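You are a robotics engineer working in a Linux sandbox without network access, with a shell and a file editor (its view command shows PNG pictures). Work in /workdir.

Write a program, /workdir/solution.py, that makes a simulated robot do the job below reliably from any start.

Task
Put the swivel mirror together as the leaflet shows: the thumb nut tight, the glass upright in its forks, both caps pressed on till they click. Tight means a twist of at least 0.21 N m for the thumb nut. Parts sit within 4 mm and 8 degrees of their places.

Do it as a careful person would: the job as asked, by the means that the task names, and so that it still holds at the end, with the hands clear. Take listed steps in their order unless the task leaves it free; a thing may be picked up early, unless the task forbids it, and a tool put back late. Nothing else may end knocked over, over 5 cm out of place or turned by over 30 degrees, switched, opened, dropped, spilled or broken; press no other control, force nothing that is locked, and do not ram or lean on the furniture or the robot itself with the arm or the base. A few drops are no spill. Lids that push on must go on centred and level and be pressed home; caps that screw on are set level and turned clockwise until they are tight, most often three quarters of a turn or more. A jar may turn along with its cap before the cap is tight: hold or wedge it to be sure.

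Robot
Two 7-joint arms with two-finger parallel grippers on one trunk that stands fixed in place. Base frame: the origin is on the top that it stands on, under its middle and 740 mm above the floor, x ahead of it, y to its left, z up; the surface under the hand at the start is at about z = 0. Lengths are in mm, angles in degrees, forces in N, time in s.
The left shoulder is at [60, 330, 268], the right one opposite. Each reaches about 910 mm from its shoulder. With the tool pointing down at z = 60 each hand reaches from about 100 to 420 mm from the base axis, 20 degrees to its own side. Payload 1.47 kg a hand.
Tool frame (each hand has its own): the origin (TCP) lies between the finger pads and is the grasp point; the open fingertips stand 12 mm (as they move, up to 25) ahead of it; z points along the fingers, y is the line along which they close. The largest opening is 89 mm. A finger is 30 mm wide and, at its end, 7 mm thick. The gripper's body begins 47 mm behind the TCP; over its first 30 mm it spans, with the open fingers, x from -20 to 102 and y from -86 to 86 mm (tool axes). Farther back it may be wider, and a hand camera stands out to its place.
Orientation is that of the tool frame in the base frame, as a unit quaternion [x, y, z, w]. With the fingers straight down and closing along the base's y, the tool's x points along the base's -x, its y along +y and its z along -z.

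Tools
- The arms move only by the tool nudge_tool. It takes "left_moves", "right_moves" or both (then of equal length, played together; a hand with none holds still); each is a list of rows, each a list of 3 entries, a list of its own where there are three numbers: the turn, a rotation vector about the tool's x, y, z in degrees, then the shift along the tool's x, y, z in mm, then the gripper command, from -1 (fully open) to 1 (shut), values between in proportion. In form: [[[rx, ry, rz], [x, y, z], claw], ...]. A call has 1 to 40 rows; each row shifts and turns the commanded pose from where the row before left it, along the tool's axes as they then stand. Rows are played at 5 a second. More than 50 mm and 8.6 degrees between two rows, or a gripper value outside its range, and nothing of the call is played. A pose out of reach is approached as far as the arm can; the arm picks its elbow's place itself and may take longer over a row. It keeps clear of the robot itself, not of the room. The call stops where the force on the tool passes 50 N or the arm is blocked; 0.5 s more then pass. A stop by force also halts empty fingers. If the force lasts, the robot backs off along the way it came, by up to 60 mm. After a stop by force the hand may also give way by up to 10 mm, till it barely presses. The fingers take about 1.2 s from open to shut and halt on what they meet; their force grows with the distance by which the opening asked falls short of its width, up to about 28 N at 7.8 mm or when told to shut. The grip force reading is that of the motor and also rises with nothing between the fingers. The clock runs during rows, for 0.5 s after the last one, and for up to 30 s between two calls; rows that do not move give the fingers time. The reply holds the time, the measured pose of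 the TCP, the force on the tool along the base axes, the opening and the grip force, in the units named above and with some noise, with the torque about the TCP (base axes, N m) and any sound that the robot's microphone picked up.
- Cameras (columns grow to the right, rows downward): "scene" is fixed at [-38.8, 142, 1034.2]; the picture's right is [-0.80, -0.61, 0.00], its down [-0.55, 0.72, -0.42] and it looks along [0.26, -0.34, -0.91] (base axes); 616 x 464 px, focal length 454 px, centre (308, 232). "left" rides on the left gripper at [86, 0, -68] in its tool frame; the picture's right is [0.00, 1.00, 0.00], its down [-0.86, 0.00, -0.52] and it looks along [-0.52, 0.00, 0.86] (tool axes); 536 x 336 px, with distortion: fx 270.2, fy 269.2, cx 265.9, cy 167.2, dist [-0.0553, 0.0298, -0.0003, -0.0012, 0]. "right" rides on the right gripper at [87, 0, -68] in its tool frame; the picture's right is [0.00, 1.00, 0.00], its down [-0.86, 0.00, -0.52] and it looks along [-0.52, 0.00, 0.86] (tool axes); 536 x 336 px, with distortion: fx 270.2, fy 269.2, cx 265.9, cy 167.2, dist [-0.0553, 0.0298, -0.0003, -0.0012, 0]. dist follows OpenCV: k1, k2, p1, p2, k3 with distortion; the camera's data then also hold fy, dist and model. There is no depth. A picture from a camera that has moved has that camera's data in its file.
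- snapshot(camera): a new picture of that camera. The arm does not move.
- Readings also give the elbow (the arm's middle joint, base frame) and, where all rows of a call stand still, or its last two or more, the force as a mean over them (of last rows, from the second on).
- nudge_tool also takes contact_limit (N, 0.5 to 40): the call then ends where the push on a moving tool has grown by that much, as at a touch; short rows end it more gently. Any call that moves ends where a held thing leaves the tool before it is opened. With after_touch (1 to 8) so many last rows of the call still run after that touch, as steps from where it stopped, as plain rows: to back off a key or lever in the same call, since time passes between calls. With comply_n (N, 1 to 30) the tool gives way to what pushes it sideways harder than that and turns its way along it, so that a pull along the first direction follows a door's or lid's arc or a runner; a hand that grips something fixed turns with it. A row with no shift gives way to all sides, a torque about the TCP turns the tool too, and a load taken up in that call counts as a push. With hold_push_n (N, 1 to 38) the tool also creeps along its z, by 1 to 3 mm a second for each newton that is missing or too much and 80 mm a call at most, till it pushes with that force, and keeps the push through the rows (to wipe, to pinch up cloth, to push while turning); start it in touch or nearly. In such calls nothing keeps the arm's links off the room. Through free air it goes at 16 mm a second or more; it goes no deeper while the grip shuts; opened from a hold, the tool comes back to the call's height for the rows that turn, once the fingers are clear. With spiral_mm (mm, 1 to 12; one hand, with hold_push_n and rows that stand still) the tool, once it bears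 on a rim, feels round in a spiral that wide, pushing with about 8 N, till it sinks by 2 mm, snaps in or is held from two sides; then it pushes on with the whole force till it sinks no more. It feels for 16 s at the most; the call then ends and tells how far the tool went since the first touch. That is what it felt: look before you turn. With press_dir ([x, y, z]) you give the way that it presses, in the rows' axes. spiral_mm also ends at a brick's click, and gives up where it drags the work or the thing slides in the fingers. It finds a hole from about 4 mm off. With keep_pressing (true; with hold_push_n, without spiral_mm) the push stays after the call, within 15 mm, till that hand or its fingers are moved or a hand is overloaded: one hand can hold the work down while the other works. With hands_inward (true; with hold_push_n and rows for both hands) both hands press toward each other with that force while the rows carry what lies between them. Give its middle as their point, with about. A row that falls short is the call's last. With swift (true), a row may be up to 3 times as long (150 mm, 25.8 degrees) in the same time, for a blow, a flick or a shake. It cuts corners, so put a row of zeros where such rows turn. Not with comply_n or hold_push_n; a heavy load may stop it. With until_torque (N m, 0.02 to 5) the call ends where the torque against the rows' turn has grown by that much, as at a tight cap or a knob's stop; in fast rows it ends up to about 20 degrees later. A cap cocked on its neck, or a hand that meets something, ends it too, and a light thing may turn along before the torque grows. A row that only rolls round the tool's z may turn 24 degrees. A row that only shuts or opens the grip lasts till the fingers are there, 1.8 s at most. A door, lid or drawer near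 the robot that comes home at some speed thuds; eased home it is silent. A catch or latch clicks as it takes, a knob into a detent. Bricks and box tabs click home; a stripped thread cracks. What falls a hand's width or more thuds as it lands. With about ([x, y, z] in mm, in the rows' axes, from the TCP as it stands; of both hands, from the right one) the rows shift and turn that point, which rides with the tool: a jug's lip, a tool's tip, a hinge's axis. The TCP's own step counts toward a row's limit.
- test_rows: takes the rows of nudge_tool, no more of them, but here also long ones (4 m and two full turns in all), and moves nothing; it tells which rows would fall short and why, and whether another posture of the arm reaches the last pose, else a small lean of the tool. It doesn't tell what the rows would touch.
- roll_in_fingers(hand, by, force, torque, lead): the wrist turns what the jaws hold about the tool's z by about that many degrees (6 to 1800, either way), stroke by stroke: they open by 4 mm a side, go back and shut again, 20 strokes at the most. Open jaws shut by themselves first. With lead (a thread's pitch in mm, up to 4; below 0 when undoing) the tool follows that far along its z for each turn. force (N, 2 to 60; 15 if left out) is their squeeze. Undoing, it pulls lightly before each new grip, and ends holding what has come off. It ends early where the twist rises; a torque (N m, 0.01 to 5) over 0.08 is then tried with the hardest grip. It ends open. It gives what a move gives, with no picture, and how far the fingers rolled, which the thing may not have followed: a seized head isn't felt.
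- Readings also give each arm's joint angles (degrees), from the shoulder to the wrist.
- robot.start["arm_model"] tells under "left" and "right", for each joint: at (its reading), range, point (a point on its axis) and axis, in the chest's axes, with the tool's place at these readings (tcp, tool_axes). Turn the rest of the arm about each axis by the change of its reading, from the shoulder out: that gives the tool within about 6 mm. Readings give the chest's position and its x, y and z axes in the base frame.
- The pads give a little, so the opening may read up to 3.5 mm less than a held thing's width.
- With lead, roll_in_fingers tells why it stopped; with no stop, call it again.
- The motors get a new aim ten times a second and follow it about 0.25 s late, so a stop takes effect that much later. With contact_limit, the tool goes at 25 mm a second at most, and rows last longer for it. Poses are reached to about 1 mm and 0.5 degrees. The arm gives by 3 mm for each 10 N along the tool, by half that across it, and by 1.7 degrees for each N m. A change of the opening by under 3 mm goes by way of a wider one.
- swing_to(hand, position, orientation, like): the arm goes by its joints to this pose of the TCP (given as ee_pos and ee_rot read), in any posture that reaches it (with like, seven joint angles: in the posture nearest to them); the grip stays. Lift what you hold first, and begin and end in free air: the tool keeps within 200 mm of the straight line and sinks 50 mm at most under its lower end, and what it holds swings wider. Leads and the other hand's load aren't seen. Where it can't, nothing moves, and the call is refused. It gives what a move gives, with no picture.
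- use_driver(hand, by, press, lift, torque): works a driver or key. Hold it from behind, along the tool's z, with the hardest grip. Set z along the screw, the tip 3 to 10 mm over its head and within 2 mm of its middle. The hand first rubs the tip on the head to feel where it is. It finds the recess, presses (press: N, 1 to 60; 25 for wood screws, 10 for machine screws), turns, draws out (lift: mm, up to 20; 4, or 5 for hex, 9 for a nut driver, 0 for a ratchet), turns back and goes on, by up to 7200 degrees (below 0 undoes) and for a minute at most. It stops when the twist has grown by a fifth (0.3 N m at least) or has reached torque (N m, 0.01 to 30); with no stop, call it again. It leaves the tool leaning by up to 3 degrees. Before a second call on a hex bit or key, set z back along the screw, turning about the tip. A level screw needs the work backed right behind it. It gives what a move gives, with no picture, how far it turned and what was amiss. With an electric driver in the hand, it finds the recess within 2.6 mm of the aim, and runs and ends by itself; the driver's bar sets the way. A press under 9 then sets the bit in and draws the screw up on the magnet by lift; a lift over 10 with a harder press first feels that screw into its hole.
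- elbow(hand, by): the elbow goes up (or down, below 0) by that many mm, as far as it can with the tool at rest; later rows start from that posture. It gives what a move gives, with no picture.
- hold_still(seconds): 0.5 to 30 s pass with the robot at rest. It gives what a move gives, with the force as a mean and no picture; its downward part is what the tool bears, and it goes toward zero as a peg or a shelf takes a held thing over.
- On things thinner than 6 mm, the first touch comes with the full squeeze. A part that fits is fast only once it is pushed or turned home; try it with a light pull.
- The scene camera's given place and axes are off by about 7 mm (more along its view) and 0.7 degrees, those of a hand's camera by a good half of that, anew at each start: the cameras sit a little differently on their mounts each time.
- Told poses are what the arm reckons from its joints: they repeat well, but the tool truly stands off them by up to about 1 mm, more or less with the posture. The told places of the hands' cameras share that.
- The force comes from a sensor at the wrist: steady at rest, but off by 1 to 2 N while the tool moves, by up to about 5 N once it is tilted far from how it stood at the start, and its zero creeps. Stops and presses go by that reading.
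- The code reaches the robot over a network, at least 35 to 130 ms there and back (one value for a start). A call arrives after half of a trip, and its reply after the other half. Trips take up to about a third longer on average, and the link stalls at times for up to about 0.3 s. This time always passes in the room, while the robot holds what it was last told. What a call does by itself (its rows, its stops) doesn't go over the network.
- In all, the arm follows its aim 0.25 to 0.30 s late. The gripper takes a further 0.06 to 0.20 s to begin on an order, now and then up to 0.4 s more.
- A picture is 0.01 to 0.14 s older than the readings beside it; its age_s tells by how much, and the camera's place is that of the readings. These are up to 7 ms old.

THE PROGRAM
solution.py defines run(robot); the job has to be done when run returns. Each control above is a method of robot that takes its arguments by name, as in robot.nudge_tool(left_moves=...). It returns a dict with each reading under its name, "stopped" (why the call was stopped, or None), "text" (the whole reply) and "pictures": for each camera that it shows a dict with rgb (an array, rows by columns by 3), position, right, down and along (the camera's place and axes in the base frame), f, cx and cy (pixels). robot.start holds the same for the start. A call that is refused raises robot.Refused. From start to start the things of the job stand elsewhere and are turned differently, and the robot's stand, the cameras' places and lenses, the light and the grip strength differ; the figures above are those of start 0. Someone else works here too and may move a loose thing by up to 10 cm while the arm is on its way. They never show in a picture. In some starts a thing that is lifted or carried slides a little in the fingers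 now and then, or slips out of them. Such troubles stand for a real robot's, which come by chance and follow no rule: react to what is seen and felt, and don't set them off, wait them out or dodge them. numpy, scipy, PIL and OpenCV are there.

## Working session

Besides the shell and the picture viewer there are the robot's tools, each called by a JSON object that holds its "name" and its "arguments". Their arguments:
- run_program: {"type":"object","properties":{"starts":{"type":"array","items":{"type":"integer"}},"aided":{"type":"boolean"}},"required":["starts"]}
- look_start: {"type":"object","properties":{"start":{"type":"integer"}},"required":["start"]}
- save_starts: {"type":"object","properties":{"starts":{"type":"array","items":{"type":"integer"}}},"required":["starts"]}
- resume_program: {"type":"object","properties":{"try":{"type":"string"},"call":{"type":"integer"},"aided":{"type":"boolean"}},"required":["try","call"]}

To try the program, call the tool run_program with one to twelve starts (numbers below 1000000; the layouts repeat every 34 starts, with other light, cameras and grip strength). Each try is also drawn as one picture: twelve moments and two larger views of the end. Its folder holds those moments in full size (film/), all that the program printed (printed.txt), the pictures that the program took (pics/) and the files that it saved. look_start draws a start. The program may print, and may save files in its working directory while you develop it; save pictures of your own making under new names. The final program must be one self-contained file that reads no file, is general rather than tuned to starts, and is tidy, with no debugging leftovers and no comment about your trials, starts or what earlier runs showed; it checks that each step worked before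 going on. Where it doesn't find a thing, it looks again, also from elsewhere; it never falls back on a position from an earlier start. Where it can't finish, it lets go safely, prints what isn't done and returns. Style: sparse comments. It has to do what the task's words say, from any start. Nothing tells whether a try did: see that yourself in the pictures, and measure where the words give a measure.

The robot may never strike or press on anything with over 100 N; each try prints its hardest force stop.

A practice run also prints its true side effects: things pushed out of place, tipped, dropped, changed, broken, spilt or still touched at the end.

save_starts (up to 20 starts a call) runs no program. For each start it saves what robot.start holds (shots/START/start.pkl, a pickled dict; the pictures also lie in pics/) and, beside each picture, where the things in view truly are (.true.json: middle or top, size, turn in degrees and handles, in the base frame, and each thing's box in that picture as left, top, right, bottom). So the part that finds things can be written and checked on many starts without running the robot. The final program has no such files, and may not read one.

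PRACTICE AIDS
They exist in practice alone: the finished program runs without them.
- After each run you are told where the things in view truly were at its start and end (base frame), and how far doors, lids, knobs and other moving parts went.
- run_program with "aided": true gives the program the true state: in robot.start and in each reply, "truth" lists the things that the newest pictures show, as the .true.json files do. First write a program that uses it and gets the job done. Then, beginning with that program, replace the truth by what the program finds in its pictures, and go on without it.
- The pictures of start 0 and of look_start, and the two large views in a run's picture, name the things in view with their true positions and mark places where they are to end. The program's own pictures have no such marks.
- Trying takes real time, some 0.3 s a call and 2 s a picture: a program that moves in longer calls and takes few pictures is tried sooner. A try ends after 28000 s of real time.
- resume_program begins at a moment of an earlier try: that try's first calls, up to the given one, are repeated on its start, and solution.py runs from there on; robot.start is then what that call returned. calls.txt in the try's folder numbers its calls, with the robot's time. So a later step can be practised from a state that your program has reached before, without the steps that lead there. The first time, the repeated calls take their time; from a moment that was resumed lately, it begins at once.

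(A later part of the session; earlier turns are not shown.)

```bash
cd /workdir && wc -l src/* && cat src/a_geom.py src/b_arm.py src/c_move.py
```

```text
  147 src/a_geom.py
  122 src/b_arm.py
  343 src/c_move.py
  103 src/d_parts.py
  194 src/e_view.py
  195 src/f_table.py
  165 src/g_plan.py
  239 src/h_eyes.py
  286 src/i_job.py
 1794 total
"""Assembles the swivel mirror: dish, sleeve, cross bar, thumb nut, posts, glass, caps."""
import math
import re
from contextlib import contextmanager, suppress
from dataclasses import dataclass
from functools import cached_property, partial
from itertools import product

import cv2
import numpy as np
from scipy.sparse.csgraph import dijkstra
from scipy.spatial.transform import Rotation

HANDS = ("left", "right")
X, Y, Z = np.eye(3)


class Trouble(Exception):
    """A step did not work; it may be tried again."""


class NoWay(Trouble):
    """An arm can't get to where it is wanted."""


# ---------------------------------------------------------------- geometry

def norm(v):
    return np.linalg.norm(v, axis=-1)


def unit(v):
    return v / np.maximum(norm(v), 1e-9)[..., None]


def turn(vector):
    return Rotation.from_rotvec(vector, degrees=True).as_matrix()


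def turn_of(matrix):
    return Rotation.from_matrix(matrix).as_rotvec(degrees=True)


def frame(place=(0, 0, 0), axes=np.eye(3)):
    pose = np.eye(4)
    pose[:3, :3], pose[:3, 3] = axes, place
    return pose


def spin(vector):
    return frame(axes=turn(vector))


def inv(pose):
    return np.linalg.inv(pose)


def carry(pose, points):
    return np.asarray(points, float) @ pose[:3, :3].T + pose[:3, 3]


def raised(pose, by):
    return frame(Z * by) @ pose


def heading(v):
    return math.degrees(math.atan2(v[1], v[0]))


def lean(v):
    """Angle between a unit vector and the vertical."""
    return math.degrees(math.acos(np.clip(v[2], -1, 1)))


def wrap(angle, period=360.0):
    return (angle + period / 2) % period - period / 2


@dataclass(eq=False)
class Solid:
    """A box, or a body of revolution about its own z."""
    pose: np.ndarray
    half: tuple
    is_round: bool
    corners: np.ndarray

    def at(self, pose):
        return Solid(pose @ self.pose, self.half, self.is_round, carry(pose, self.corners))

    def distance(self, points):
        p = np.abs((points - self.pose[:3, 3]) @ self.pose[:3, :3])
        if self.is_round:
            gaps = [np.hypot(p[..., 0], p[..., 1]) - self.half[0], p[..., 2] - self.half[2]]
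        else:
            gaps = [p[..., i] - self.half[i] for i in range(3)]
        return np.sqrt(sum(np.maximum(g, 0) ** 2 for g in gaps)) + np.minimum(np.maximum.reduce(gaps), 0)

    def hides(self, points, eye):
        """Which of the lines from the points to the eye pass through it."""
        start = (points - self.pose[:3, 3]) @ self.pose[:3, :3]
        way = (eye - points) @ self.pose[:3, :3] + 1e-9
        half = np.array(self.half) - 0.2
        middle, span = -start / way, half / np.abs(way)
        if self.is_round:
            square = (way[:, :2] ** 2).sum(1, keepdims=True)
            middle[:, :2] = -(start * way)[:, :2].sum(1, keepdims=True) / square
            inside = half[0] ** 2 - ((start + middle * way)[:, :2] ** 2).sum(1, keepdims=True)
            span[:, :2] = np.sqrt(np.maximum(inside, 0) / square)
        return np.maximum((middle - span).max(1), 0) < np.minimum((middle + span).min(1), 1)


def box(length, width, z0, z1, x=0.0, y=0.0):
    middle, half = (x, y, (z0 + z1) / 2), (length / 2, width / 2, (z1 - z0) / 2)
    return Solid(frame(middle), half, False, middle + np.array(list(product((-1, 1), repeat=3))) * half)


def lathe(*profile):
    """A convex body of revolution from (radius, height) pairs."""
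    radii, heights = np.array(profile, float).T
    angles = np.linspace(0, 2 * math.pi, 48, endpoint=False)
    corners = np.vstack([np.c_[r * np.cos(angles), r * np.sin(angles), np.full(48, z)] for r, z in profile])
    return Solid(frame(Z * (heights.min() + heights.max()) / 2), (radii.max(), radii.max(), np.ptp(heights) / 2),
                 True, corners)


def drum(radius, z0, z1, x=0.0, y=0.0):
    return lathe((radius, z0), (radius, z1)).at(frame((x, y, 0)))


def wall(yaw, distance):
    return box(600, 4000, 0, 1500, distance + 300).at(spin(Z * yaw))


def clearance(centres, radii, solids):
    """Least gap between the balls (..., n, 3) and the solids."""
    gap = np.full(centres.shape[:-2], 999.0)
    for solid in solids:
        gap = np.minimum(gap, (solid.distance(centres) - radii).min(-1))
    return gap


def ball_gap(centres, radii, others, other_radii):
    square = ((centres ** 2).sum(-1)[..., :, None] + (others ** 2).sum(-1)[..., None, :]
              - 2 * centres @ np.swapaxes(others, -1, -2))
    return (np.sqrt(np.maximum(square, 0)) - radii[:, None] - other_radii).min((-1, -2))


# ---------------------------------------------------------------- the robot's shape

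FULL_OPENING = 89.0
ELBOW_ROOM = 125.0      # no wall stands nearer to a shoulder
MAST = [drum(48, 0, 100), box(170, 54, 85, 118, x=-28),
        drum(22, 0, 900).at(frame((-8, 0, 110), turn(Y * -14)))]


def tip_reach(opening):
    """How far the fingertips stand ahead of the TCP."""
    return float(np.interp(opening, (0, 20, 44, 66, 89), (23.6, 24.0, 22.5, 18.5, 11.0)))


def pad_pose(opening):
    return frame(Z * (tip_reach(opening) - 8))


def hand_balls(opening):
    """The gripper with its camera as balls (x, y, z, radius) in the tool frame."""
    tip, pad = tip_reach(opening), opening / 2
    balls = []
    for side in (-1, 1):
        for x in (-11.5, 0, 11.5):
            balls += [(x, side * (pad + 3.5), tip - back, 3.8) for back in (3.3, 12, 22)]
        for x in (-8, 8):
            balls += [(x, side * (pad + 8), tip - back, 8) for back in (24, 38, 52)]
        balls += [(0, side * (pad + 24), tip - 68, 20), (0, side * (pad / 2 + 38), -75, 24),
                  (0, side * 15, -68, 21), (0, side * 22, -108, 37)]
    balls += [(0, 0, -145, 44), (94, 0, -80, 23), (72, 0, -106, 9), (55, 0, -120, 9), (-48, 0, -103, 30)]
    return np.array(balls, float)


class Chain:
    """Kinematics of one arm; postures are in degrees and come in batches."""

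    def __init__(self, model, chest):
        self.zero = np.array(model["at"], float)
        self.low, self.high = np.array(model["range"], float).T
        self.points = carry(chest, model["point"])
        self.axes = unit(np.array(model["axis"], float) @ chest[:3, :3].T)
        axes = Rotation.from_matrix(np.array(model["tool_axes"], float).T).as_matrix()
        self.tool = chest @ frame(model["tcp"], axes)
        self.shoulder = self.points[0]
        self.sense = np.sign(self.axes[0, 2])
        self.cross = np.cross(np.eye(3), self.axes[:, None, :])

    def forward(self, postures):
        angles = np.radians(np.atleast_2d(postures) - self.zero)
        sin, cos = np.sin(angles)[..., None, None], np.cos(angles)[..., None, None]
        steps = np.eye(3) + sin * self.cross + (1 - cos) * (self.cross @ self.cross)
        rot, shift = np.tile(np.eye(3), (len(angles), 1, 1)), np.zeros((len(angles), 3))
        points, axes = [], []
        for i in range(7):
            points.append(rot @ self.points[i] + shift)
            axes.append(rot @ self.axes[i])
            rot = rot @ steps[:, i]
            shift = points[-1] - rot @ self.points[i]
        tools = np.tile(np.eye(4), (len(angles), 1, 1))
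        tools[:, :3, :3], tools[:, :3, 3] = rot, shift
        return tools @ self.tool, np.stack(points, 1), np.stack(axes, 1)

    def solve(self, goals, seeds, rounds=25, margin=3.0):
        """Postures near the seeds that reach the goals, and which of them do."""
        q = np.array(np.atleast_2d(seeds), float)
        goals = np.broadcast_to(goals, (len(q), 4, 4))
        todo = np.arange(len(q))
        for _ in range(rounds):
            tools, points, axes = self.forward(q[todo])
            twist = Rotation.from_matrix(goals[todo, :3, :3] @ tools[:, :3, :3].transpose(0, 2, 1)).as_rotvec()
            error = np.hstack([(goals[todo, :3, 3] - tools[:, :3, 3]) / 300, twist])
            jac = np.concatenate([np.cross(axes, tools[:, None, :3, 3] - points) / 300, axes], 2)
            short = norm(error) > 4e-4
            todo, jac, error = todo[short], jac[short], error[short]
            if not len(todo):
                break
            damping = (1e-5 + 0.03 * norm(error) ** 2)[:, None, None] * np.eye(6)
            step = np.degrees(jac @ np.linalg.solve(jac.transpose(0, 2, 1) @ jac + damping, error[..., None]))[..., 0]
            q[todo] += step * np.minimum(1, 35 / np.abs(step).max(1, keepdims=True))
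            q[:, :6] = np.clip(q[:, :6], self.low[:6] + margin, self.high[:6] - margin)
        q[:, 6] = wrap(q[:, 6])
        reached = (q[:, 6] > self.low[6] + margin) & (q[:, 6] < self.high[6] - margin)
        reached[todo] = False
        return q, reached

    def elbow_up(self, goals):
        """Seed postures with the arm in the upright plane through the wrist."""
        way = goals[:, :3, 3] - 247 * goals[:, :3, 2] - self.shoulder
        bend = np.clip(np.hypot(way[:, 0], way[:, 1]) / 700, 0.3, 1)
        q = np.zeros((len(goals), 7))
        q[:, 0] = self.sense * np.degrees(np.arctan2(way[:, 1], way[:, 0]))
        q[:, 1], q[:, 3] = 130 * bend - 75, 215 - 150 * bend
        q[:, 5] = 180 - q[:, 1] - q[:, 3]
        tools, _, axes = self.forward(q)
        have, want = tools[:, :3, 1], goals[:, :3, 1]
        q[:, 6] = np.degrees(np.arctan2((np.cross(have, want) * axes[:, 6]).sum(1), (have * want).sum(1)))
        return q

    def link_balls(self, postures):
        """Tool poses, and the arm's links as balls from the shoulder out."""
        tools, p, a = self.forward(postures)
        a = self.sense * a
        shoulder, elbow, wrist, flange = p[:, 1], p[:, 3], p[:, 4], p[:, 6]
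        upper, fore, ahead = unit(p[:, 2] - shoulder), a[:, 4], tools[:, :3, 2]
        balls = [(shoulder, 56), (shoulder + 72 * a[:, 1], 52),
                 (shoulder + 72 * a[:, 1] + 60 * upper, 48), (shoulder + 55 * a[:, 1] + 115 * upper, 50),
                 (shoulder + 125 * upper, 52), (shoulder + 190 * upper, 50), (shoulder + 245 * upper, 50),
                 (elbow, 56), (elbow - 55 * a[:, 3], 50), (wrist - 300 * fore - 50 * a[:, 3], 50),
                 (wrist - 255 * fore, 50), (wrist - 200 * fore, 46), (wrist - 145 * fore, 46),
                 (wrist - 90 * fore + 35 * a[:, 5], 42), (wrist - 10 * fore + 50 * a[:, 5], 42),
                 (wrist, 50), (flange - 105 * ahead, 50), (flange - 50 * ahead, 44)]
        return tools, np.stack([b[0] for b in balls], 1), np.array([b[1] for b in balls], float)

    def shoulder_sweep(self):
        x, y, z = self.shoulder
        return drum(140, z - 60, z + 180, x, y)

    def column(self):
        x, y, z = self.shoulder
        return [drum(64, 0, 12, x, y), drum(48, 0, z, x, y), drum(60, z - 50, z + 56, x, y),
                box(50, 50, 15, 60, x - 65, y)]


# ---------------------------------------------------------------- moving

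CRUISE = 135.0      # long moves pass over all loose parts, wherever they stand


def aim(yaw, tilt=0.0):
    """Tool axes with the camera on the side of yaw and the fingers tipped that way by tilt."""
    return turn(Z * yaw) @ turn(Y * -tilt) @ np.diag([1.0, -1.0, -1.0])


def sweep(stops, step):
    """Postures along the straight ways between the stops."""
    return np.vstack([np.linspace(a, b, int(np.abs(b - a).max() / step) + 2) for a, b in zip(stops, stops[1:])])


class Arm:
    def __init__(self, rig, name):
        start = rig.robot.start
        self.rig, self.name = rig, name
        self.chain = Chain(start["arm_model"][name], frame(start["chest position"], np.array(start["chest axes"]).T))
        self.side = np.sign(self.chain.shoulder[1])
        self.claw = -1.0
        self.load = None
        self.load_pose = None
        self.load_bias = None       # how the camera misjudges the load's pose
        self.aimed = self.pose
        self.way_out = None         # height and opening that free the hand from its work
        self.shunned = []           # postures that gave trouble

    def read(self, what):
        return np.array(self.rig.state[f"{self.name}_{what}"], float)

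    @property
    def pose(self):
        return frame(self.read("ee_pos"), Rotation.from_quat(self.read("ee_rot")).as_matrix())

    @property
    def posture(self):
        return self.read("joint angles")

    @property
    def opening(self):
        return float(self.read("opening"))

    @property
    def roll(self):
        """The last joint's angle, growing with turns about the tool's z."""
        return self.chain.sense * self.posture[6]

    @property
    def other(self):
        return next(arm for arm in self.rig.arms if arm is not self)

    def tool_balls(self, opening=None, part=None, part_pose=None):
        if opening is None:
            opening, part, part_pose = self.opening, self.load, self.load_pose
        balls = hand_balls(opening)
        if part is None:
            return balls
        held = np.array(part.kind.balls, float)
        return np.vstack([balls, np.c_[carry(part_pose, held[:, :3]), held[:, 3]]])

    def balls(self, postures, tool_balls):
        tools, centres, radii = self.chain.link_balls(postures)
        ends = tool_balls[:, :3] @ tools[:, :3, :3].transpose(0, 2, 1) + tools[:, None, :3, 3]
        return np.concatenate([centres, ends], 1), np.r_[radii, tool_balls[:, 3]]

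    def room(self, postures, tool_balls, solids, mind_other=False):
        """Least gap to the table, the solids and the robot itself, for each posture."""
        centres, radii = self.balls(postures, tool_balls)
        gaps = [(centres[..., 2] - radii).min(1) * 4 + 4,
                clearance(centres[:, 5:], radii[5:], solids),
                clearance(centres[:, 5:], radii[5:], MAST + self.other.chain.column()) - 6,
                clearance(centres[:, 5:], radii[5:], [] if mind_other else [self.other.chain.shoulder_sweep()]),
                clearance(centres[:, 9:], radii[9:], self.chain.column()) - 6,
                ball_gap(centres[:, 12:], radii[12:], centres[:, :6], radii[:6])]
        if mind_other:
            others, other_radii = self.other.balls(self.other.posture, self.other.tool_balls())
            gaps.append(ball_gap(centres, radii, others[:, 1:], other_radii[1:]) - 12)
        return np.minimum.reduce(gaps)

    def strain(self, postures):
        """A cost for postures near a limit, stretched or with the elbow swung out."""
        spare = np.minimum(postures - self.chain.low, self.chain.high - postures)
        return ((np.maximum(0, 1 - spare / [25, 20, 20, 10, 20, 20, 30]) ** 2).sum(1) * 4
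                + np.maximum(0, 1 - (postures[:, 3] - 23) / 35) ** 2 * 6
                + (np.abs(postures[:, 2]) + np.abs(postures[:, 4])) / 150 + np.abs(postures[:, 6]) / 600)

    def rate(self, goals, lift, tool_balls, solids):
        """For each goal: the cost of working at it and up to lift above it, and the posture up there."""
        goals = np.array(goals)
        costs, tops = np.full(len(goals), np.inf), np.zeros((len(goals), 7))
        ends = tool_balls[:, :3] @ goals[:, :3, :3].transpose(0, 2, 1) + goals[:, None, :3, 3]
        open_goals = ((clearance(ends, tool_balls[:, 3], solids + MAST) > 1)
                      & (norm(goals[:, :3, 3] - 247 * goals[:, :3, 2] - self.chain.shoulder) < 730))
        for swivel in (0, 40, -40, 85, -85):
            which = np.flatnonzero(open_goals & (costs > 3))
            if not len(which):
                break
            q = self.chain.elbow_up(goals[which]) + swivel * np.array([-0.8, 0, 1, 0, 0, 0, 0])
            cost = np.zeros(len(which))
            for height in np.linspace(0, lift, 3):
                new, reached = self.chain.solve(raised(goals[which], height), q)
                reached &= (np.abs(new - q).max(1) < 50) | (height == 0)
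                which, q, cost = which[reached], new[reached], cost[reached]
                if not len(which):
                    break
                gap = self.room(q, tool_balls, solids)
                cost = np.maximum(cost, np.where(gap > 1, self.strain(q) + 30 / np.clip(gap, 1, 30), np.inf))
            else:
                cost = cost + sum(3.0 * (np.abs(q - posture).max(1) < 25) for posture in self.shunned)
                better = cost < costs[which]
                costs[which[better]], tops[which[better]] = cost[better], q[better]
        return costs, tops

    def roll_range(self, solids):
        """How far the open hand can roll either way from here."""
        ends = []
        for end in (-165, 165):
            rolls = np.linspace(self.roll, end, 60)
            postures = np.c_[np.tile(self.posture[:6], (60, 1)), self.chain.sense * rolls]
            room = self.room(postures, hand_balls(45), solids, True)
            ends.append(rolls[np.cumprod(room >= min(10, room[0])).sum() - 1])
        return ends

    def play(self, rows, **options):
        moves = [[[float(a) for a in spin_by], [float(a) for a in shift], self.claw] for spin_by, shift in rows]
        reply = self.rig.call("nudge_tool", **{f"{self.name}_moves": moves}, **options)
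        for spin_by, shift in rows:
            self.aimed = self.aimed @ frame(shift, turn(spin_by))
        if reply["stopped"] or options.keys() & {"hold_push_n", "comply_n"} or norm((self.aimed - self.pose)[:3, 3]) > 4:
            self.aimed = self.pose
        return reply

    def line(self, goal, step=25.0, **options):
        """Moves the tool straight to the goal, step mm to a row."""
        pose = self.aimed
        twist, way = turn_of(pose[:3, :3].T @ goal[:3, :3]), goal[:3, 3] - pose[:3, 3]
        count = int(np.clip(math.ceil(max(norm(way) / step, norm(twist) / 7)), 1, 40))
        rows = [(twist / count, way / count @ pose[:3, :3] @ turn(twist * i / count)) for i in range(count)]
        return self.play(rows, **options)

    def trace(self, poses):
        """Takes the tool through closely spaced poses."""
        rows, pose = [], self.aimed
        for count, goal in enumerate(poses, 1):
            step = inv(pose) @ goal
            if norm(step[:3, 3]) > 22 or norm(turn_of(step[:3, :3])) > 6 or count == len(poses):
                rows.append((turn_of(step[:3, :3]), step[:3, 3]))
                pose = goal
        for first in range(0, len(rows), 40):
            reply = self.play(rows[first:first + 40])
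            if reply["stopped"]:
                break
        return reply

    def rise(self, by, step=25.0, **options):
        return self.line(raised(self.aimed, by), step, **options)

    def above(self, place):
        """How far the load is above the place."""
        return (self.pose @ self.load_pose - place)[2, 3]

    def ease(self, place, heights=(14, 8, 4, 0)):
        """Brings the load down to the place in stages, making up for what the joints fall short."""
        offset = np.zeros(3)
        for height in heights:
            stage = raised(place, height)
            if self.line(frame(offset) @ stage @ inv(self.load_pose), 8, contact_limit=6)["stopped"]:
                raise Trouble(f"the {self.load.name} touched something above its place")
            offset += (stage - self.pose @ self.load_pose)[:3, 3]

    def push(self, force, rows, **options):
        self.stay(rows, hold_push_n=force, press_dir=(-self.pose[2, :3]).tolist(), **options)

    def resists(self, way):
        """Whether what the hand holds stays put under a light pull that way."""
        start = self.pose
        held = bool(self.line(frame(way * 5) @ self.aimed, 0.6, contact_limit=3)["stopped"])
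        self.line(start, 2)
        return held

    def stay(self, rows=1, **options):
        return self.play([(np.zeros(3), np.zeros(3))] * rows, **options)

    def open_to(self, opening):
        self.claw = float(np.clip(1 - 2 * opening / FULL_OPENING, -1, 1))
        return self.stay()

    def back_out(self):
        """Goes straight up from the work; an empty hand lets go first."""
        if self.way_out:
            height, opening = self.way_out
            if self.load is None:
                self.open_to(opening)
            self.rise(max(height - self.pose[2, 3], 1), 10)
            self.way_out = None

    @cached_property
    def stations(self):
        """Easy postures all round the shoulder, with the tool pointing down."""
        goals = np.array([frame(self.chain.shoulder * (1, 1, 0) + turn(Z * way) @ (out, 0, height), aim(way))
                          for way in self.chain.sense * np.arange(-120, 76, 15)
                          for out in (260, 350, 450) for height in (240, 350, 470)])
        postures, reached = self.chain.solve(goals, self.chain.elbow_up(goals))
        return postures[reached]

    def route(self, goal, solids, mind_other=True):
        """Postures from the present one to the goal, with clear ways between them; None if there are none."""
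        ends, tool_balls = np.array([self.posture, goal]), self.tool_balls()
        tools = self.chain.forward(ends)[0]
        end_room = self.room(ends, tool_balls, solids, mind_other)
        if end_room[1] < 0:
            return None

        def lowest(poses):
            return (poses[:, 2, :3] @ tool_balls[:, :3].T - tool_balls[:, 3]).min(1) + poses[:, 2, 3]

        def clear(postures):
            poses = self.chain.forward(postures)[0]
            away = poses[:, None, :3, 3] - tools[:, :3, 3]
            floor = np.minimum(CRUISE, (lowest(tools) - 40 + norm(away[..., :2])).min(1))
            wanted = np.minimum(18, (np.minimum(end_room - 1, end_room * 0.7) + norm(away) * 0.07).min(1))
            return (lowest(poses) > floor) & (self.room(postures, tool_balls, solids, mind_other) > wanted)

        lifted = np.array([raised(tool, by) for by in (50, 100, 160, 250) for tool in tools])
        lifts, reached = self.chain.solve(lifted, np.tile(ends, (4, 1)))
        stops = np.vstack([lifts[reached], self.stations + np.eye(7)[6] * ends[:, 6].mean()])
        stops = np.vstack([ends, stops[clear(stops)]])
        lengths = 12 + norm((stops[:, None] - stops) * (1, 1, 0.8, 0.8, 0.4, 0.4, 0.1))
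        checked = set()
        for _ in range(600):
            before = dijkstra(lengths, indices=0, return_predecessors=True)[1]
            path = [1]
            while path[0] > 0:
                path.insert(0, before[path[0]])
            if path[0] < 0:
                return None
            for a, b in zip(path, path[1:]):
                if (a, b) not in checked and not clear(sweep(stops[[a, b]], 1.5)).all():
                    lengths[a, b] = lengths[b, a] = np.inf
                    # Ways like the blocked one are likely blocked too.
                    lengths[a] += norm(stops - stops[b]) < 40
                    lengths[:, b] += norm(stops - stops[a]) < 40
                    break
                checked.add((a, b))
            else:
                return stops[path]
        return None

    def swing(self, goal):
        """Goes straight in the joints, in pieces that bulge little from a straight line."""
        start = self.posture
        if np.abs(goal - start).max() < 0.3:
            return
        first, middle, last = self.chain.forward(np.linspace(start, goal, 3))[0]
        bulge = middle[:3, 3] - (first[:3, 3] + last[:3, 3]) / 2
        if norm(bulge) > 90 or bulge[2] < -25:
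            self.swing((start + goal) / 2)
            self.swing(goal)
            return
        try:
            reply = self.rig.call("swing_to", hand=self.name, position=last[:3, 3].tolist(), like=goal.tolist(),
                                  orientation=Rotation.from_matrix(last[:3, :3]).as_quat().tolist())
        except NoWay:
            reply = self.trace(self.chain.forward(sweep([start, goal], 0.4))[0])
        self.aimed = last
        if reply["stopped"] or norm(self.pose[:3, 3] - last[:3, 3]) > 12:
            self.aimed = self.pose
            raise Trouble(f"the {self.name} arm was held up on its way: {reply['stopped']}")

    def make_way(self, route, solids):
        """Moves aside if the other arm needs the room for its route."""
        centres, radii = self.other.balls(sweep(route, 6), self.other.tool_balls())
        rests = self.stations[self.chain.forward(self.stations)[0][:, 2, 3] > 300]
        rests = np.vstack([self.posture, rests[self.room(rests, self.tool_balls(), solids) > 15]])
        own, own_radii = self.balls(rests, self.tool_balls())
        gaps = np.min([ball_gap(own[:, 1:], own_radii[1:], at, radii) for at in centres], 0)
        merits = (np.minimum(gaps, 50) * 3 + np.minimum(gaps, 110) + 30 * (np.arange(len(rests)) == 0)
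                  - np.abs(rests - self.posture)[:, :4].max(1) / 5 - np.abs(rests[:, 0] + 15) / 4)
        for index in np.argsort(-merits)[:5]:
            aside = self.route(rests[index], solids) if index else []
            note('  make way', self.name, index, rests[index].round(), gaps[index], aside is not None, gaps.max()) if index or gaps[0] < 50 else 0  #D
            if aside is not None:
                self.follow(aside)
                return

    def follow(self, route):
        for posture in route[1:]:
            self.swing(posture)
            if norm(np.subtract(*self.chain.link_balls([self.posture, posture])[1])).max() > 120:
                raise NoWay(f"the {self.name} arm took another posture")

    def claim_route(self, goal, onward, solids):
        route = self.route(goal, solids, False)
        self.other.make_way(np.vstack([goal if route is None else route, onward]), solids)
        return self.route(goal, solids)

    def travel(self, goal, solids, sink=0.0):
        """Goes to the posture, with room to sink that far from it."""
        below = self.chain.solve(raised(self.chain.forward(goal)[0], -sink), goal)[0]
        self.shunned.append(goal)
        route = self.claim_route(goal, below, solids)
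        if route is None:
            # The arms may be in each other's way.
            self.make_way(self.other.stations[np.abs(self.other.stations[:, 0] - 30) < 5], solids)
            route = self.claim_route(goal, below, solids)
        if route is None:
            raise NoWay(f"the {self.name} arm has no clear way")
        self.follow(route)
        self.shunned.pop()


class Rig:
    """The robot's controls, with the newest readings."""

    def __init__(self, robot):
        self.robot, self.state = robot, robot.start
        self.arms = [Arm(self, name) for name in HANDS]
        self.clicks = 0

    def call(self, control, **arguments):
        try:
            self.state = getattr(self.robot, control)(**arguments)
        except self.robot.Refused as refusal:
            raise NoWay(f"{control} was refused: {refusal}") from None
        self.clicks += bool(re.search(r"heard:.*(snap|click)", self.state["text"]))
        for arm in self.arms:
            part = arm.load
            if part is not None and arm.opening < part.kind.width / 2:
                arm.load = None
                part.lose(arm.pose[:3, 3])
                raise Trouble(f"the {part.name} slipped out of the {arm.name} hand")
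        return self.state

    def settle(self, seconds=0.5):
        return self.call("hold_still", seconds=seconds)

    @property
    def body(self):
        return MAST + [solid for arm in self.arms for solid in arm.chain.column()]
```

```bash
cd /workdir && cat src/d_parts.py src/e_view.py
```

```text
# ---------------------------------------------------------------- the things on the table

TABLE, PALE, PINK, WOOD, GOLD, DARK = range(6)
ROD_TOP, POST_SPAN, POST_LENGTH, THREAD_PITCH = 124.0, 74.0, 115.0, 1.25


@dataclass(eq=False)
class Kind:
    """Shapes are given standing upright on z = 0, long side along x."""
    name: str
    colour: int
    solids: list
    marks: tuple = ()           # holes and flat faces whose outlines show
    is_round: bool = True
    width: float = 0.0          # between the fingers
    low: float = 0.0            # height of the fingertips on it
    yaws: tuple = tuple(range(0, 360, 15))
    tilts: tuple = (0, 15, 30, 42, 55, -15, -32)
    balls: tuple = ()           # its bulk when carried
    lying: np.ndarray = None    # its pose after falling over

    @property
    def height(self):
        return max(solid.corners[:, 2].max() for solid in self.solids)


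def hoop(radius, count):
    return [(radius * math.cos(a), radius * math.sin(a)) for a in np.arange(count) * 2 * math.pi / count]


def prong(side, z0, z1):
    arc = [(8 * math.sin(a), side * 8 * math.cos(a), z) for a in np.linspace(-1.12, 1.12, 13) for z in (z0, z1)]
    return Solid(frame((0, side * 5.5, (z0 + z1) / 2)), (5.5, 2, (z1 - z0) / 2), False, np.array(arc))


def on_side(radius, length):
    return frame((-length / 2, 0, radius), turn(Y * 90))


FOOT = Kind("foot", PALE, [lathe((61.3, 7.6), (12, 18)), drum(4, 18, ROD_TOP)])
DISH = Kind("dish", PINK, [lathe((49.8, 0), (54.1, 15))], (lathe((4.3, 18)),), width=24, low=6.5, tilts=(42, 55),
            balls=[(x, y, 12, 11) for x, y in [(0, 0), *hoop(22, 6), *hoop(44, 16)]])
SLEEVE = Kind("sleeve", PALE, [drum(11, 0, 60)], (lathe((4.3, 60)),), width=22, low=30,
              balls=[(0, 0, z, 12) for z in (12, 30, 50)], lying=on_side(11, 60))
BAR = Kind("cross bar", PINK, [box(175.6, 22, 0, 16)],
           (lathe((4.4, 16)), *(box(6.5, 12.5, 16, 16, x) for x in (-POST_SPAN, POST_SPAN))),
           is_round=False, width=22, low=3, yaws=(0, 180), balls=[(x, 0, 11, 11) for x in range(-80, 81, 16)])
NUT = Kind("thumb nut", GOLD, [drum(14.7, 4, 15)], (lathe((4.1, 15)), lathe((14.7, 15))), width=28.5, low=2.5,
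           balls=[(0, 0, 15, 15)], lying=on_side(14, 19))
POST = Kind("post", PALE, [drum(8, 15, 94), box(6, 12, 0, 15), *(prong(s, 94, POST_LENGTH) for s in (-1, 1))],
            tuple(prong(s, POST_LENGTH, POST_LENGTH) for s in (-1, 1)), is_round=False, width=16, low=66,
            balls=[(0, 0, z, 9) for z in range(9, 110, 11)], lying=on_side(8, POST_LENGTH))
GLASS = Kind("glass", PINK,
             [lathe((57.4, -7), (60, -4.2), (60, 4.2), (57.4, 7)).at(frame(Z * 60, turn(X * 90))),
              *(drum(3, 65, 83).at(frame(Z * 60, turn(Y * side))) for side in (-90, 90))],
             is_round=False, width=14, low=92, yaws=(0, 180),
             balls=[(x, 0, 60 + z, 9) for x, z in hoop(52, 24) + hoop(26, 8)]
             + [(x, 0, 60, 5) for x in (-79, -68, 68, 79)])
CAP = Kind("cap", GOLD, [lathe((11, 0), (11, 14), (10.3, 16.7), (8.4, 19.2), (5.5, 20.9), (1.9, 21.9))],
           width=23, low=3, balls=[(0, 0, 12, 12)], lying=on_side(11.5, 22))
POST_HOLDER = Kind("post holder", WOOD, [box(120, 50, 0, 18)], is_round=False)
GLASS_HOLDER = Kind("glass holder", WOOD, [box(108, 44, 0, 30)], is_round=False)
LEAFLET = Kind("leaflet", PALE, [box(420, 6, 0, 325).at(frame((0, -94, 0), turn(X * -35.5)))], is_round=False)


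class Thing:
    """Its pose is None while unknown; it goes along with the thing that it is on."""

    def __init__(self, kind, on=None, local=None):
        self.kind, self.name, self.on, self.local = kind, kind.name, on, local
        self.lost = on is None
        self.leeway = 0.0       # grows each time it seemed to have moved but had not

    @property
    def pose(self):
        if self.on is None or self.local is None:
            return self.local
        return None if self.on.pose is None else self.on.pose @ self.local

    @pose.setter
    def pose(self, pose):
        self.local = pose if self.on is None else inv(self.on.pose) @ pose

    @property
    def root(self):
        return self if self.on is None else self.on.root

    def lose(self, near):
        self.on, self.local, self.lost = None, frame(near * (1, 1, 0)), True

    def rests_on(self, base):
        return self.on is not None and (self.on is base or self.on.rests_on(base))

    @property
    def solids(self):
        pose = self.pose
        return [] if pose is None else [solid.at(pose) for solid in self.kind.solids]

    @property
    def shapes(self):
        return self.solids + [mark.at(self.pose) for mark in self.kind.marks]


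# ---------------------------------------------------------------- pictures

def log_colour(rgb):
    red, green, blue = np.log(cv2.GaussianBlur(rgb.astype(np.float32), (0, 0), 0.6) + 12).transpose(2, 0, 1)
    return np.dstack([red - green, blue - green, green])


def told_pose(picture):
    axes = np.array([picture[key] for key in ("right", "down", "along")], float).T
    return frame(picture["position"], Rotation.from_matrix(axes).as_matrix())


def finger_solids(opening):
    tip, pad = tip_reach(opening), opening / 2
    return [solid for side in (-1, 1) for solid in (box(33, 12, tip - 40, tip + 2, y=side * (pad + 4.3)),
                                                    box(33, 20, tip - 60, tip - 20, y=side * (pad + 9)),
                                                    box(33, 50, -90, tip - 42, y=side * (pad + 24)))]


class Camera:
    def __init__(self, picture, tool):
        self.focal = np.array([picture["f"], picture.get("fy", picture["f"])], float)
        self.centre = np.array([picture["cx"], picture["cy"]], float)
        self.dist = np.array(picture.get("dist", np.zeros(5)), float)
        self.size = np.array(picture["rgb"].shape[1::-1])
        self.told = self.mount = inv(tool) @ told_pose(picture)
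        self.table = None

    def learn_table(self, pictures):
        """The table top is the bluest large surface; colours are judged against it."""
        colours = np.vstack([log_colour(rgb)[::4, ::4].reshape(-1, 3) for rgb in pictures])
        colours = colours[colours[:, 2] > np.median(colours[:, 2]) - 0.35]
        blueness = colours[:, 1] - colours[:, 0]
        self.table = np.median(colours[blueness > np.percentile(blueness, 60)], 0)


class View:
    """What a hand's camera shows, or would show, from one pose of the tool."""

    def __init__(self, camera, tool, opening, rgb=None, load=()):
        self.camera, self.tool, self.opening, self.rgb = camera, tool, opening, rgb
        self.in_hand = [solid.at(tool) for solid in (*finger_solids(opening), *load)]

    @property
    def pose(self):
        return self.tool @ self.camera.mount

    @cached_property
    def classes(self):
        red, blue, light = (log_colour(self.rgb) - self.camera.table).transpose(2, 0, 1)
        depth, hue = np.hypot(red, blue), np.degrees(np.arctan2(-blue, red))
        return np.select([(depth > 0.22) & (np.abs(hue) < 28), (depth > 0.27) & (hue > 57) & (hue < 100),
                          (depth > 0.3) & (hue > 28) & (hue < 100), (light < -0.6) & (depth > 0.06), depth < 0.085],
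                         [PINK, GOLD, WOOD, DARK, TABLE], PALE).astype(np.uint8)

    @cached_property
    def tones(self):
        mix = np.array([[0.2, 0.3, 0.1], [1, -1, 0], [0, -1, 1]], np.float32)
        return cv2.GaussianBlur(self.rgb.astype(np.float32), (0, 0), 0.6) @ mix.T

    def local(self, points):
        pose = self.pose
        return (points - pose[:3, 3]) @ pose[:3, :3]

    def project(self, points):
        local = self.local(points)
        x, y = np.moveaxis(local[..., :2] / np.maximum(local[..., 2:], 5), -1, 0)
        k1, k2, p1, p2, k3 = self.camera.dist
        r = np.minimum(x * x + y * y, 2.0)
        scale = 1 + r * (k1 + r * (k2 + r * k3)) + 2 * (p1 * y + p2 * x)
        return np.stack([x * scale + p2 * r, y * scale + p1 * r], -1) * self.camera.focal + self.camera.centre

    def at_height(self, pixels, height):
        flat = (np.array(pixels, float).reshape(-1, 1, 2) - self.camera.centre) / self.camera.focal
        flat = cv2.undistortPoints(flat, np.eye(3), self.camera.dist)[:, 0]
        rays, eye = np.c_[flat, np.ones(len(flat))] @ self.pose[:3, :3].T, self.pose[:3, 3]
        return eye + rays * ((height - eye[2]) / np.minimum(rays[:, 2:], -0.05))

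    def sees(self, points, solids=()):
        """Which points are in the picture and not behind the fingers or the solids."""
        pixels = self.project(points)
        seen = (pixels > 3).all(1) & (pixels < self.camera.size - 4).all(1) & (self.local(points)[:, 2] > 20)
        for solid in (*self.in_hand, *solids):
            if seen.any():
                seen[seen] = ~solid.hides(points[seen], self.pose[:3, 3])
        return seen

    def classes_at(self, points):
        seen, found = self.sees(points), np.full(len(points), -1)
        columns, rows = np.rint(self.project(points[seen])).astype(int).T
        found[seen] = self.classes[rows, columns]
        return found

    def blobs(self, colour):
        mask = cv2.morphologyEx((self.classes == colour).astype(np.uint8), cv2.MORPH_OPEN, np.ones((3, 3)))
        count, labels, stats, _ = cv2.connectedComponentsWithStats(mask)
        for label, (left, top, width, height, _) in enumerate(stats[1:], 1):
            yield np.argwhere(labels[top:top + height, left:left + width] == label)[:, ::-1] + (left, top)

    def overlap(self, solid, colour):
        """How well the colour fills the solid's outline, how much table is round it, and the weight of this."""
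        hull = cv2.convexHull(self.project(solid.corners).astype(np.float32))[:, 0]
        area = cv2.contourArea(hull)
        rim = int(np.clip(math.sqrt(area) * 0.35, 4, 25))
        (left, top), (right, bottom) = np.clip([hull.min(0) - rim, hull.max(0) + rim + 2], 0, self.camera.size).astype(int)
        if area < 4 or right <= left or bottom <= top:
            return 0.0, 0.0, 0.0
        classes = self.classes[top:bottom, left:right]
        fine = np.zeros((3 * (bottom - top), 3 * (right - left)), np.uint8)
        cv2.fillConvexPoly(fine, np.rint((hull - (left, top)) * 3 + 1).astype(np.int32), 1)
        inside = np.ascontiguousarray(fine[1::3, 1::3])
        within = np.bincount(classes[inside > 0], minlength=6)
        around = np.bincount(classes[cv2.dilate(inside, np.ones((2 * rim + 1,) * 2, np.uint8)) > inside], minlength=6)
        known = 0.7 * (within[colour] + within[TABLE]) + 0.3 * (within.sum() - within[DARK])
        return (within[colour] / max(known + around[colour], 1), around[TABLE] / max(around.sum() - around[DARK], 1),
                known / math.sqrt(area))

    def outline(self, shape, solids):
        """Visible points on the shape's outline, with their outward directions in the picture."""
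        local = self.local(shape.corners)
        if local[:, 2].min() < 5:
            return np.zeros((0, 3)), np.zeros((0, 2))
        flat = local[:, :2] / local[:, 2:] * self.camera.focal
        order = cv2.convexHull(flat.astype(np.float32), returnPoints=False)[:, 0]
        order = np.r_[order, order[0]]
        run = np.r_[0, np.cumsum(norm(np.diff(flat[order], axis=0)))]
        stops = np.arange(1, run[-1] - 0.1, 3.0)
        points, nexts = (np.stack([np.interp(at, run, axis) for axis in shape.corners[order].T], 1)
                         for at in (stops, stops + 0.1))
        seen = self.sees(points, [solid for solid in solids if not np.allclose(solid.pose, shape.pose)])
        along = unit(self.project(nexts[seen]) - self.project(points[seen]))
        return points[seen], along[:, ::-1] * (1, -1)

    def finger_outline(self):
        """The same for the wide open fingers."""
        tip, pad = 10.8, 44.45
        lines = [((15, pad + 2.5, tip), (15, pad + 5.5, tip), Z),
                 ((10, pad - 0.55, tip - 1), (-10, pad - 0.55, tip - 1), -Y),
                 ((-15, pad + 0.2, tip - 6), (-15, pad + 0.2, tip - 30), -Y),
                 ((15, pad + 7.6, tip - 2), (15, pad + 7.6, tip - 14), Y)]
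        points, normals = [], []
        for (first, last, out), side in product(lines, ((1, 1, 1), (1, -1, 1))):
            line = np.linspace(first, last, 8)
            pixels, beside = (self.project(carry(self.tool, p * side)) for p in (line, line + out))
            normal = unit(pixels[-1] - pixels[0])[::-1] * (1, -1)
            points.append(carry(self.tool, line * side))
            normals += [normal * np.sign(normal @ (beside[0] - pixels[0]))] * 8
        return np.vstack(points), np.array(normals)

    def finger_shift(self, brightest):
        """Roughly how far the camera sits from where it is thought to, going by the dark fingers."""
        points, normals = self.finger_outline()
        across = np.arange(-13, 13.1, 0.65)
        shifts = np.array(list(product(across, across, np.arange(-21, 21.1, 1.5))))
        pixels = self.project(points - (shifts @ self.pose[:3, :3].T)[:, None])
        outside, inside = (np.clip(np.rint(pixels + normals * by), 0, self.camera.size - 1).astype(int).T for by in (2, -2))
        light = np.log(brightest.max(2) + 12.0)
        contrast = np.clip(light[outside[1], outside[0]] - light[inside[1], inside[0]], 0, 0.7)
        return shifts[contrast.sum(0).argmax()]

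    def edges(self, points, normals, reach):
        """How far along its normal the best edge near each point lies, and whether there is one."""
        steps = np.arange(-reach - 1, reach + 1.01, 0.5)
        samples = (self.project(points)[:, None] + steps[:, None] * normals[:, None]).astype(np.float32)
        profile = cv2.remap(self.tones, samples[..., 0], samples[..., 1], cv2.INTER_CUBIC,
                            borderMode=cv2.BORDER_REPLICATE)
        slope = norm(profile[:, 2:] - profile[:, :-2])
        before, here, after = slope[:, :-2], slope[:, 1:-1], slope[:, 2:]
        merit = np.where((here >= before) & (here > after), here / (1 + (steps[2:-2] / reach) ** 2), 0)
        best = np.arange(len(points)), merit.argmax(1)
        between = (after[best] - before[best]) / np.maximum(2 * here[best] - before[best] - after[best], 1e-6) / 4
        return steps[2:-2][best[1]] + np.clip(between, -0.25, 0.25), merit[best] > 2.5

    def leverage(self, points, normals, pivot):
        """Pixels that the points move along their normals for each mm and degree about the pivot."""
        pixels = self.project(points)
        shifts = np.stack([((self.project(points + 0.1 * axis) - pixels) * normals).sum(1) * 10
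                           for axis in pivot[:3, :3].T], 1)
        return np.hstack([shifts, np.radians(np.cross(carry(inv(pivot), points), shifts))])


def twist(values):
    return frame(values[:3], turn(values[3:]))


def robust_step(rows, offsets, weights, values, spreads, scale):
    """Least squares step that discounts outliers and keeps the values within about their spreads."""
    step = np.zeros(len(values))
    for _ in range(6):
        weighted = rows.T * weights / (1 + ((offsets - rows @ step) / scale) ** 2)
        step = np.linalg.solve(weighted @ rows + np.diag(spreads ** -2), weighted @ offsets - values / spreads ** 2)
    return step
```

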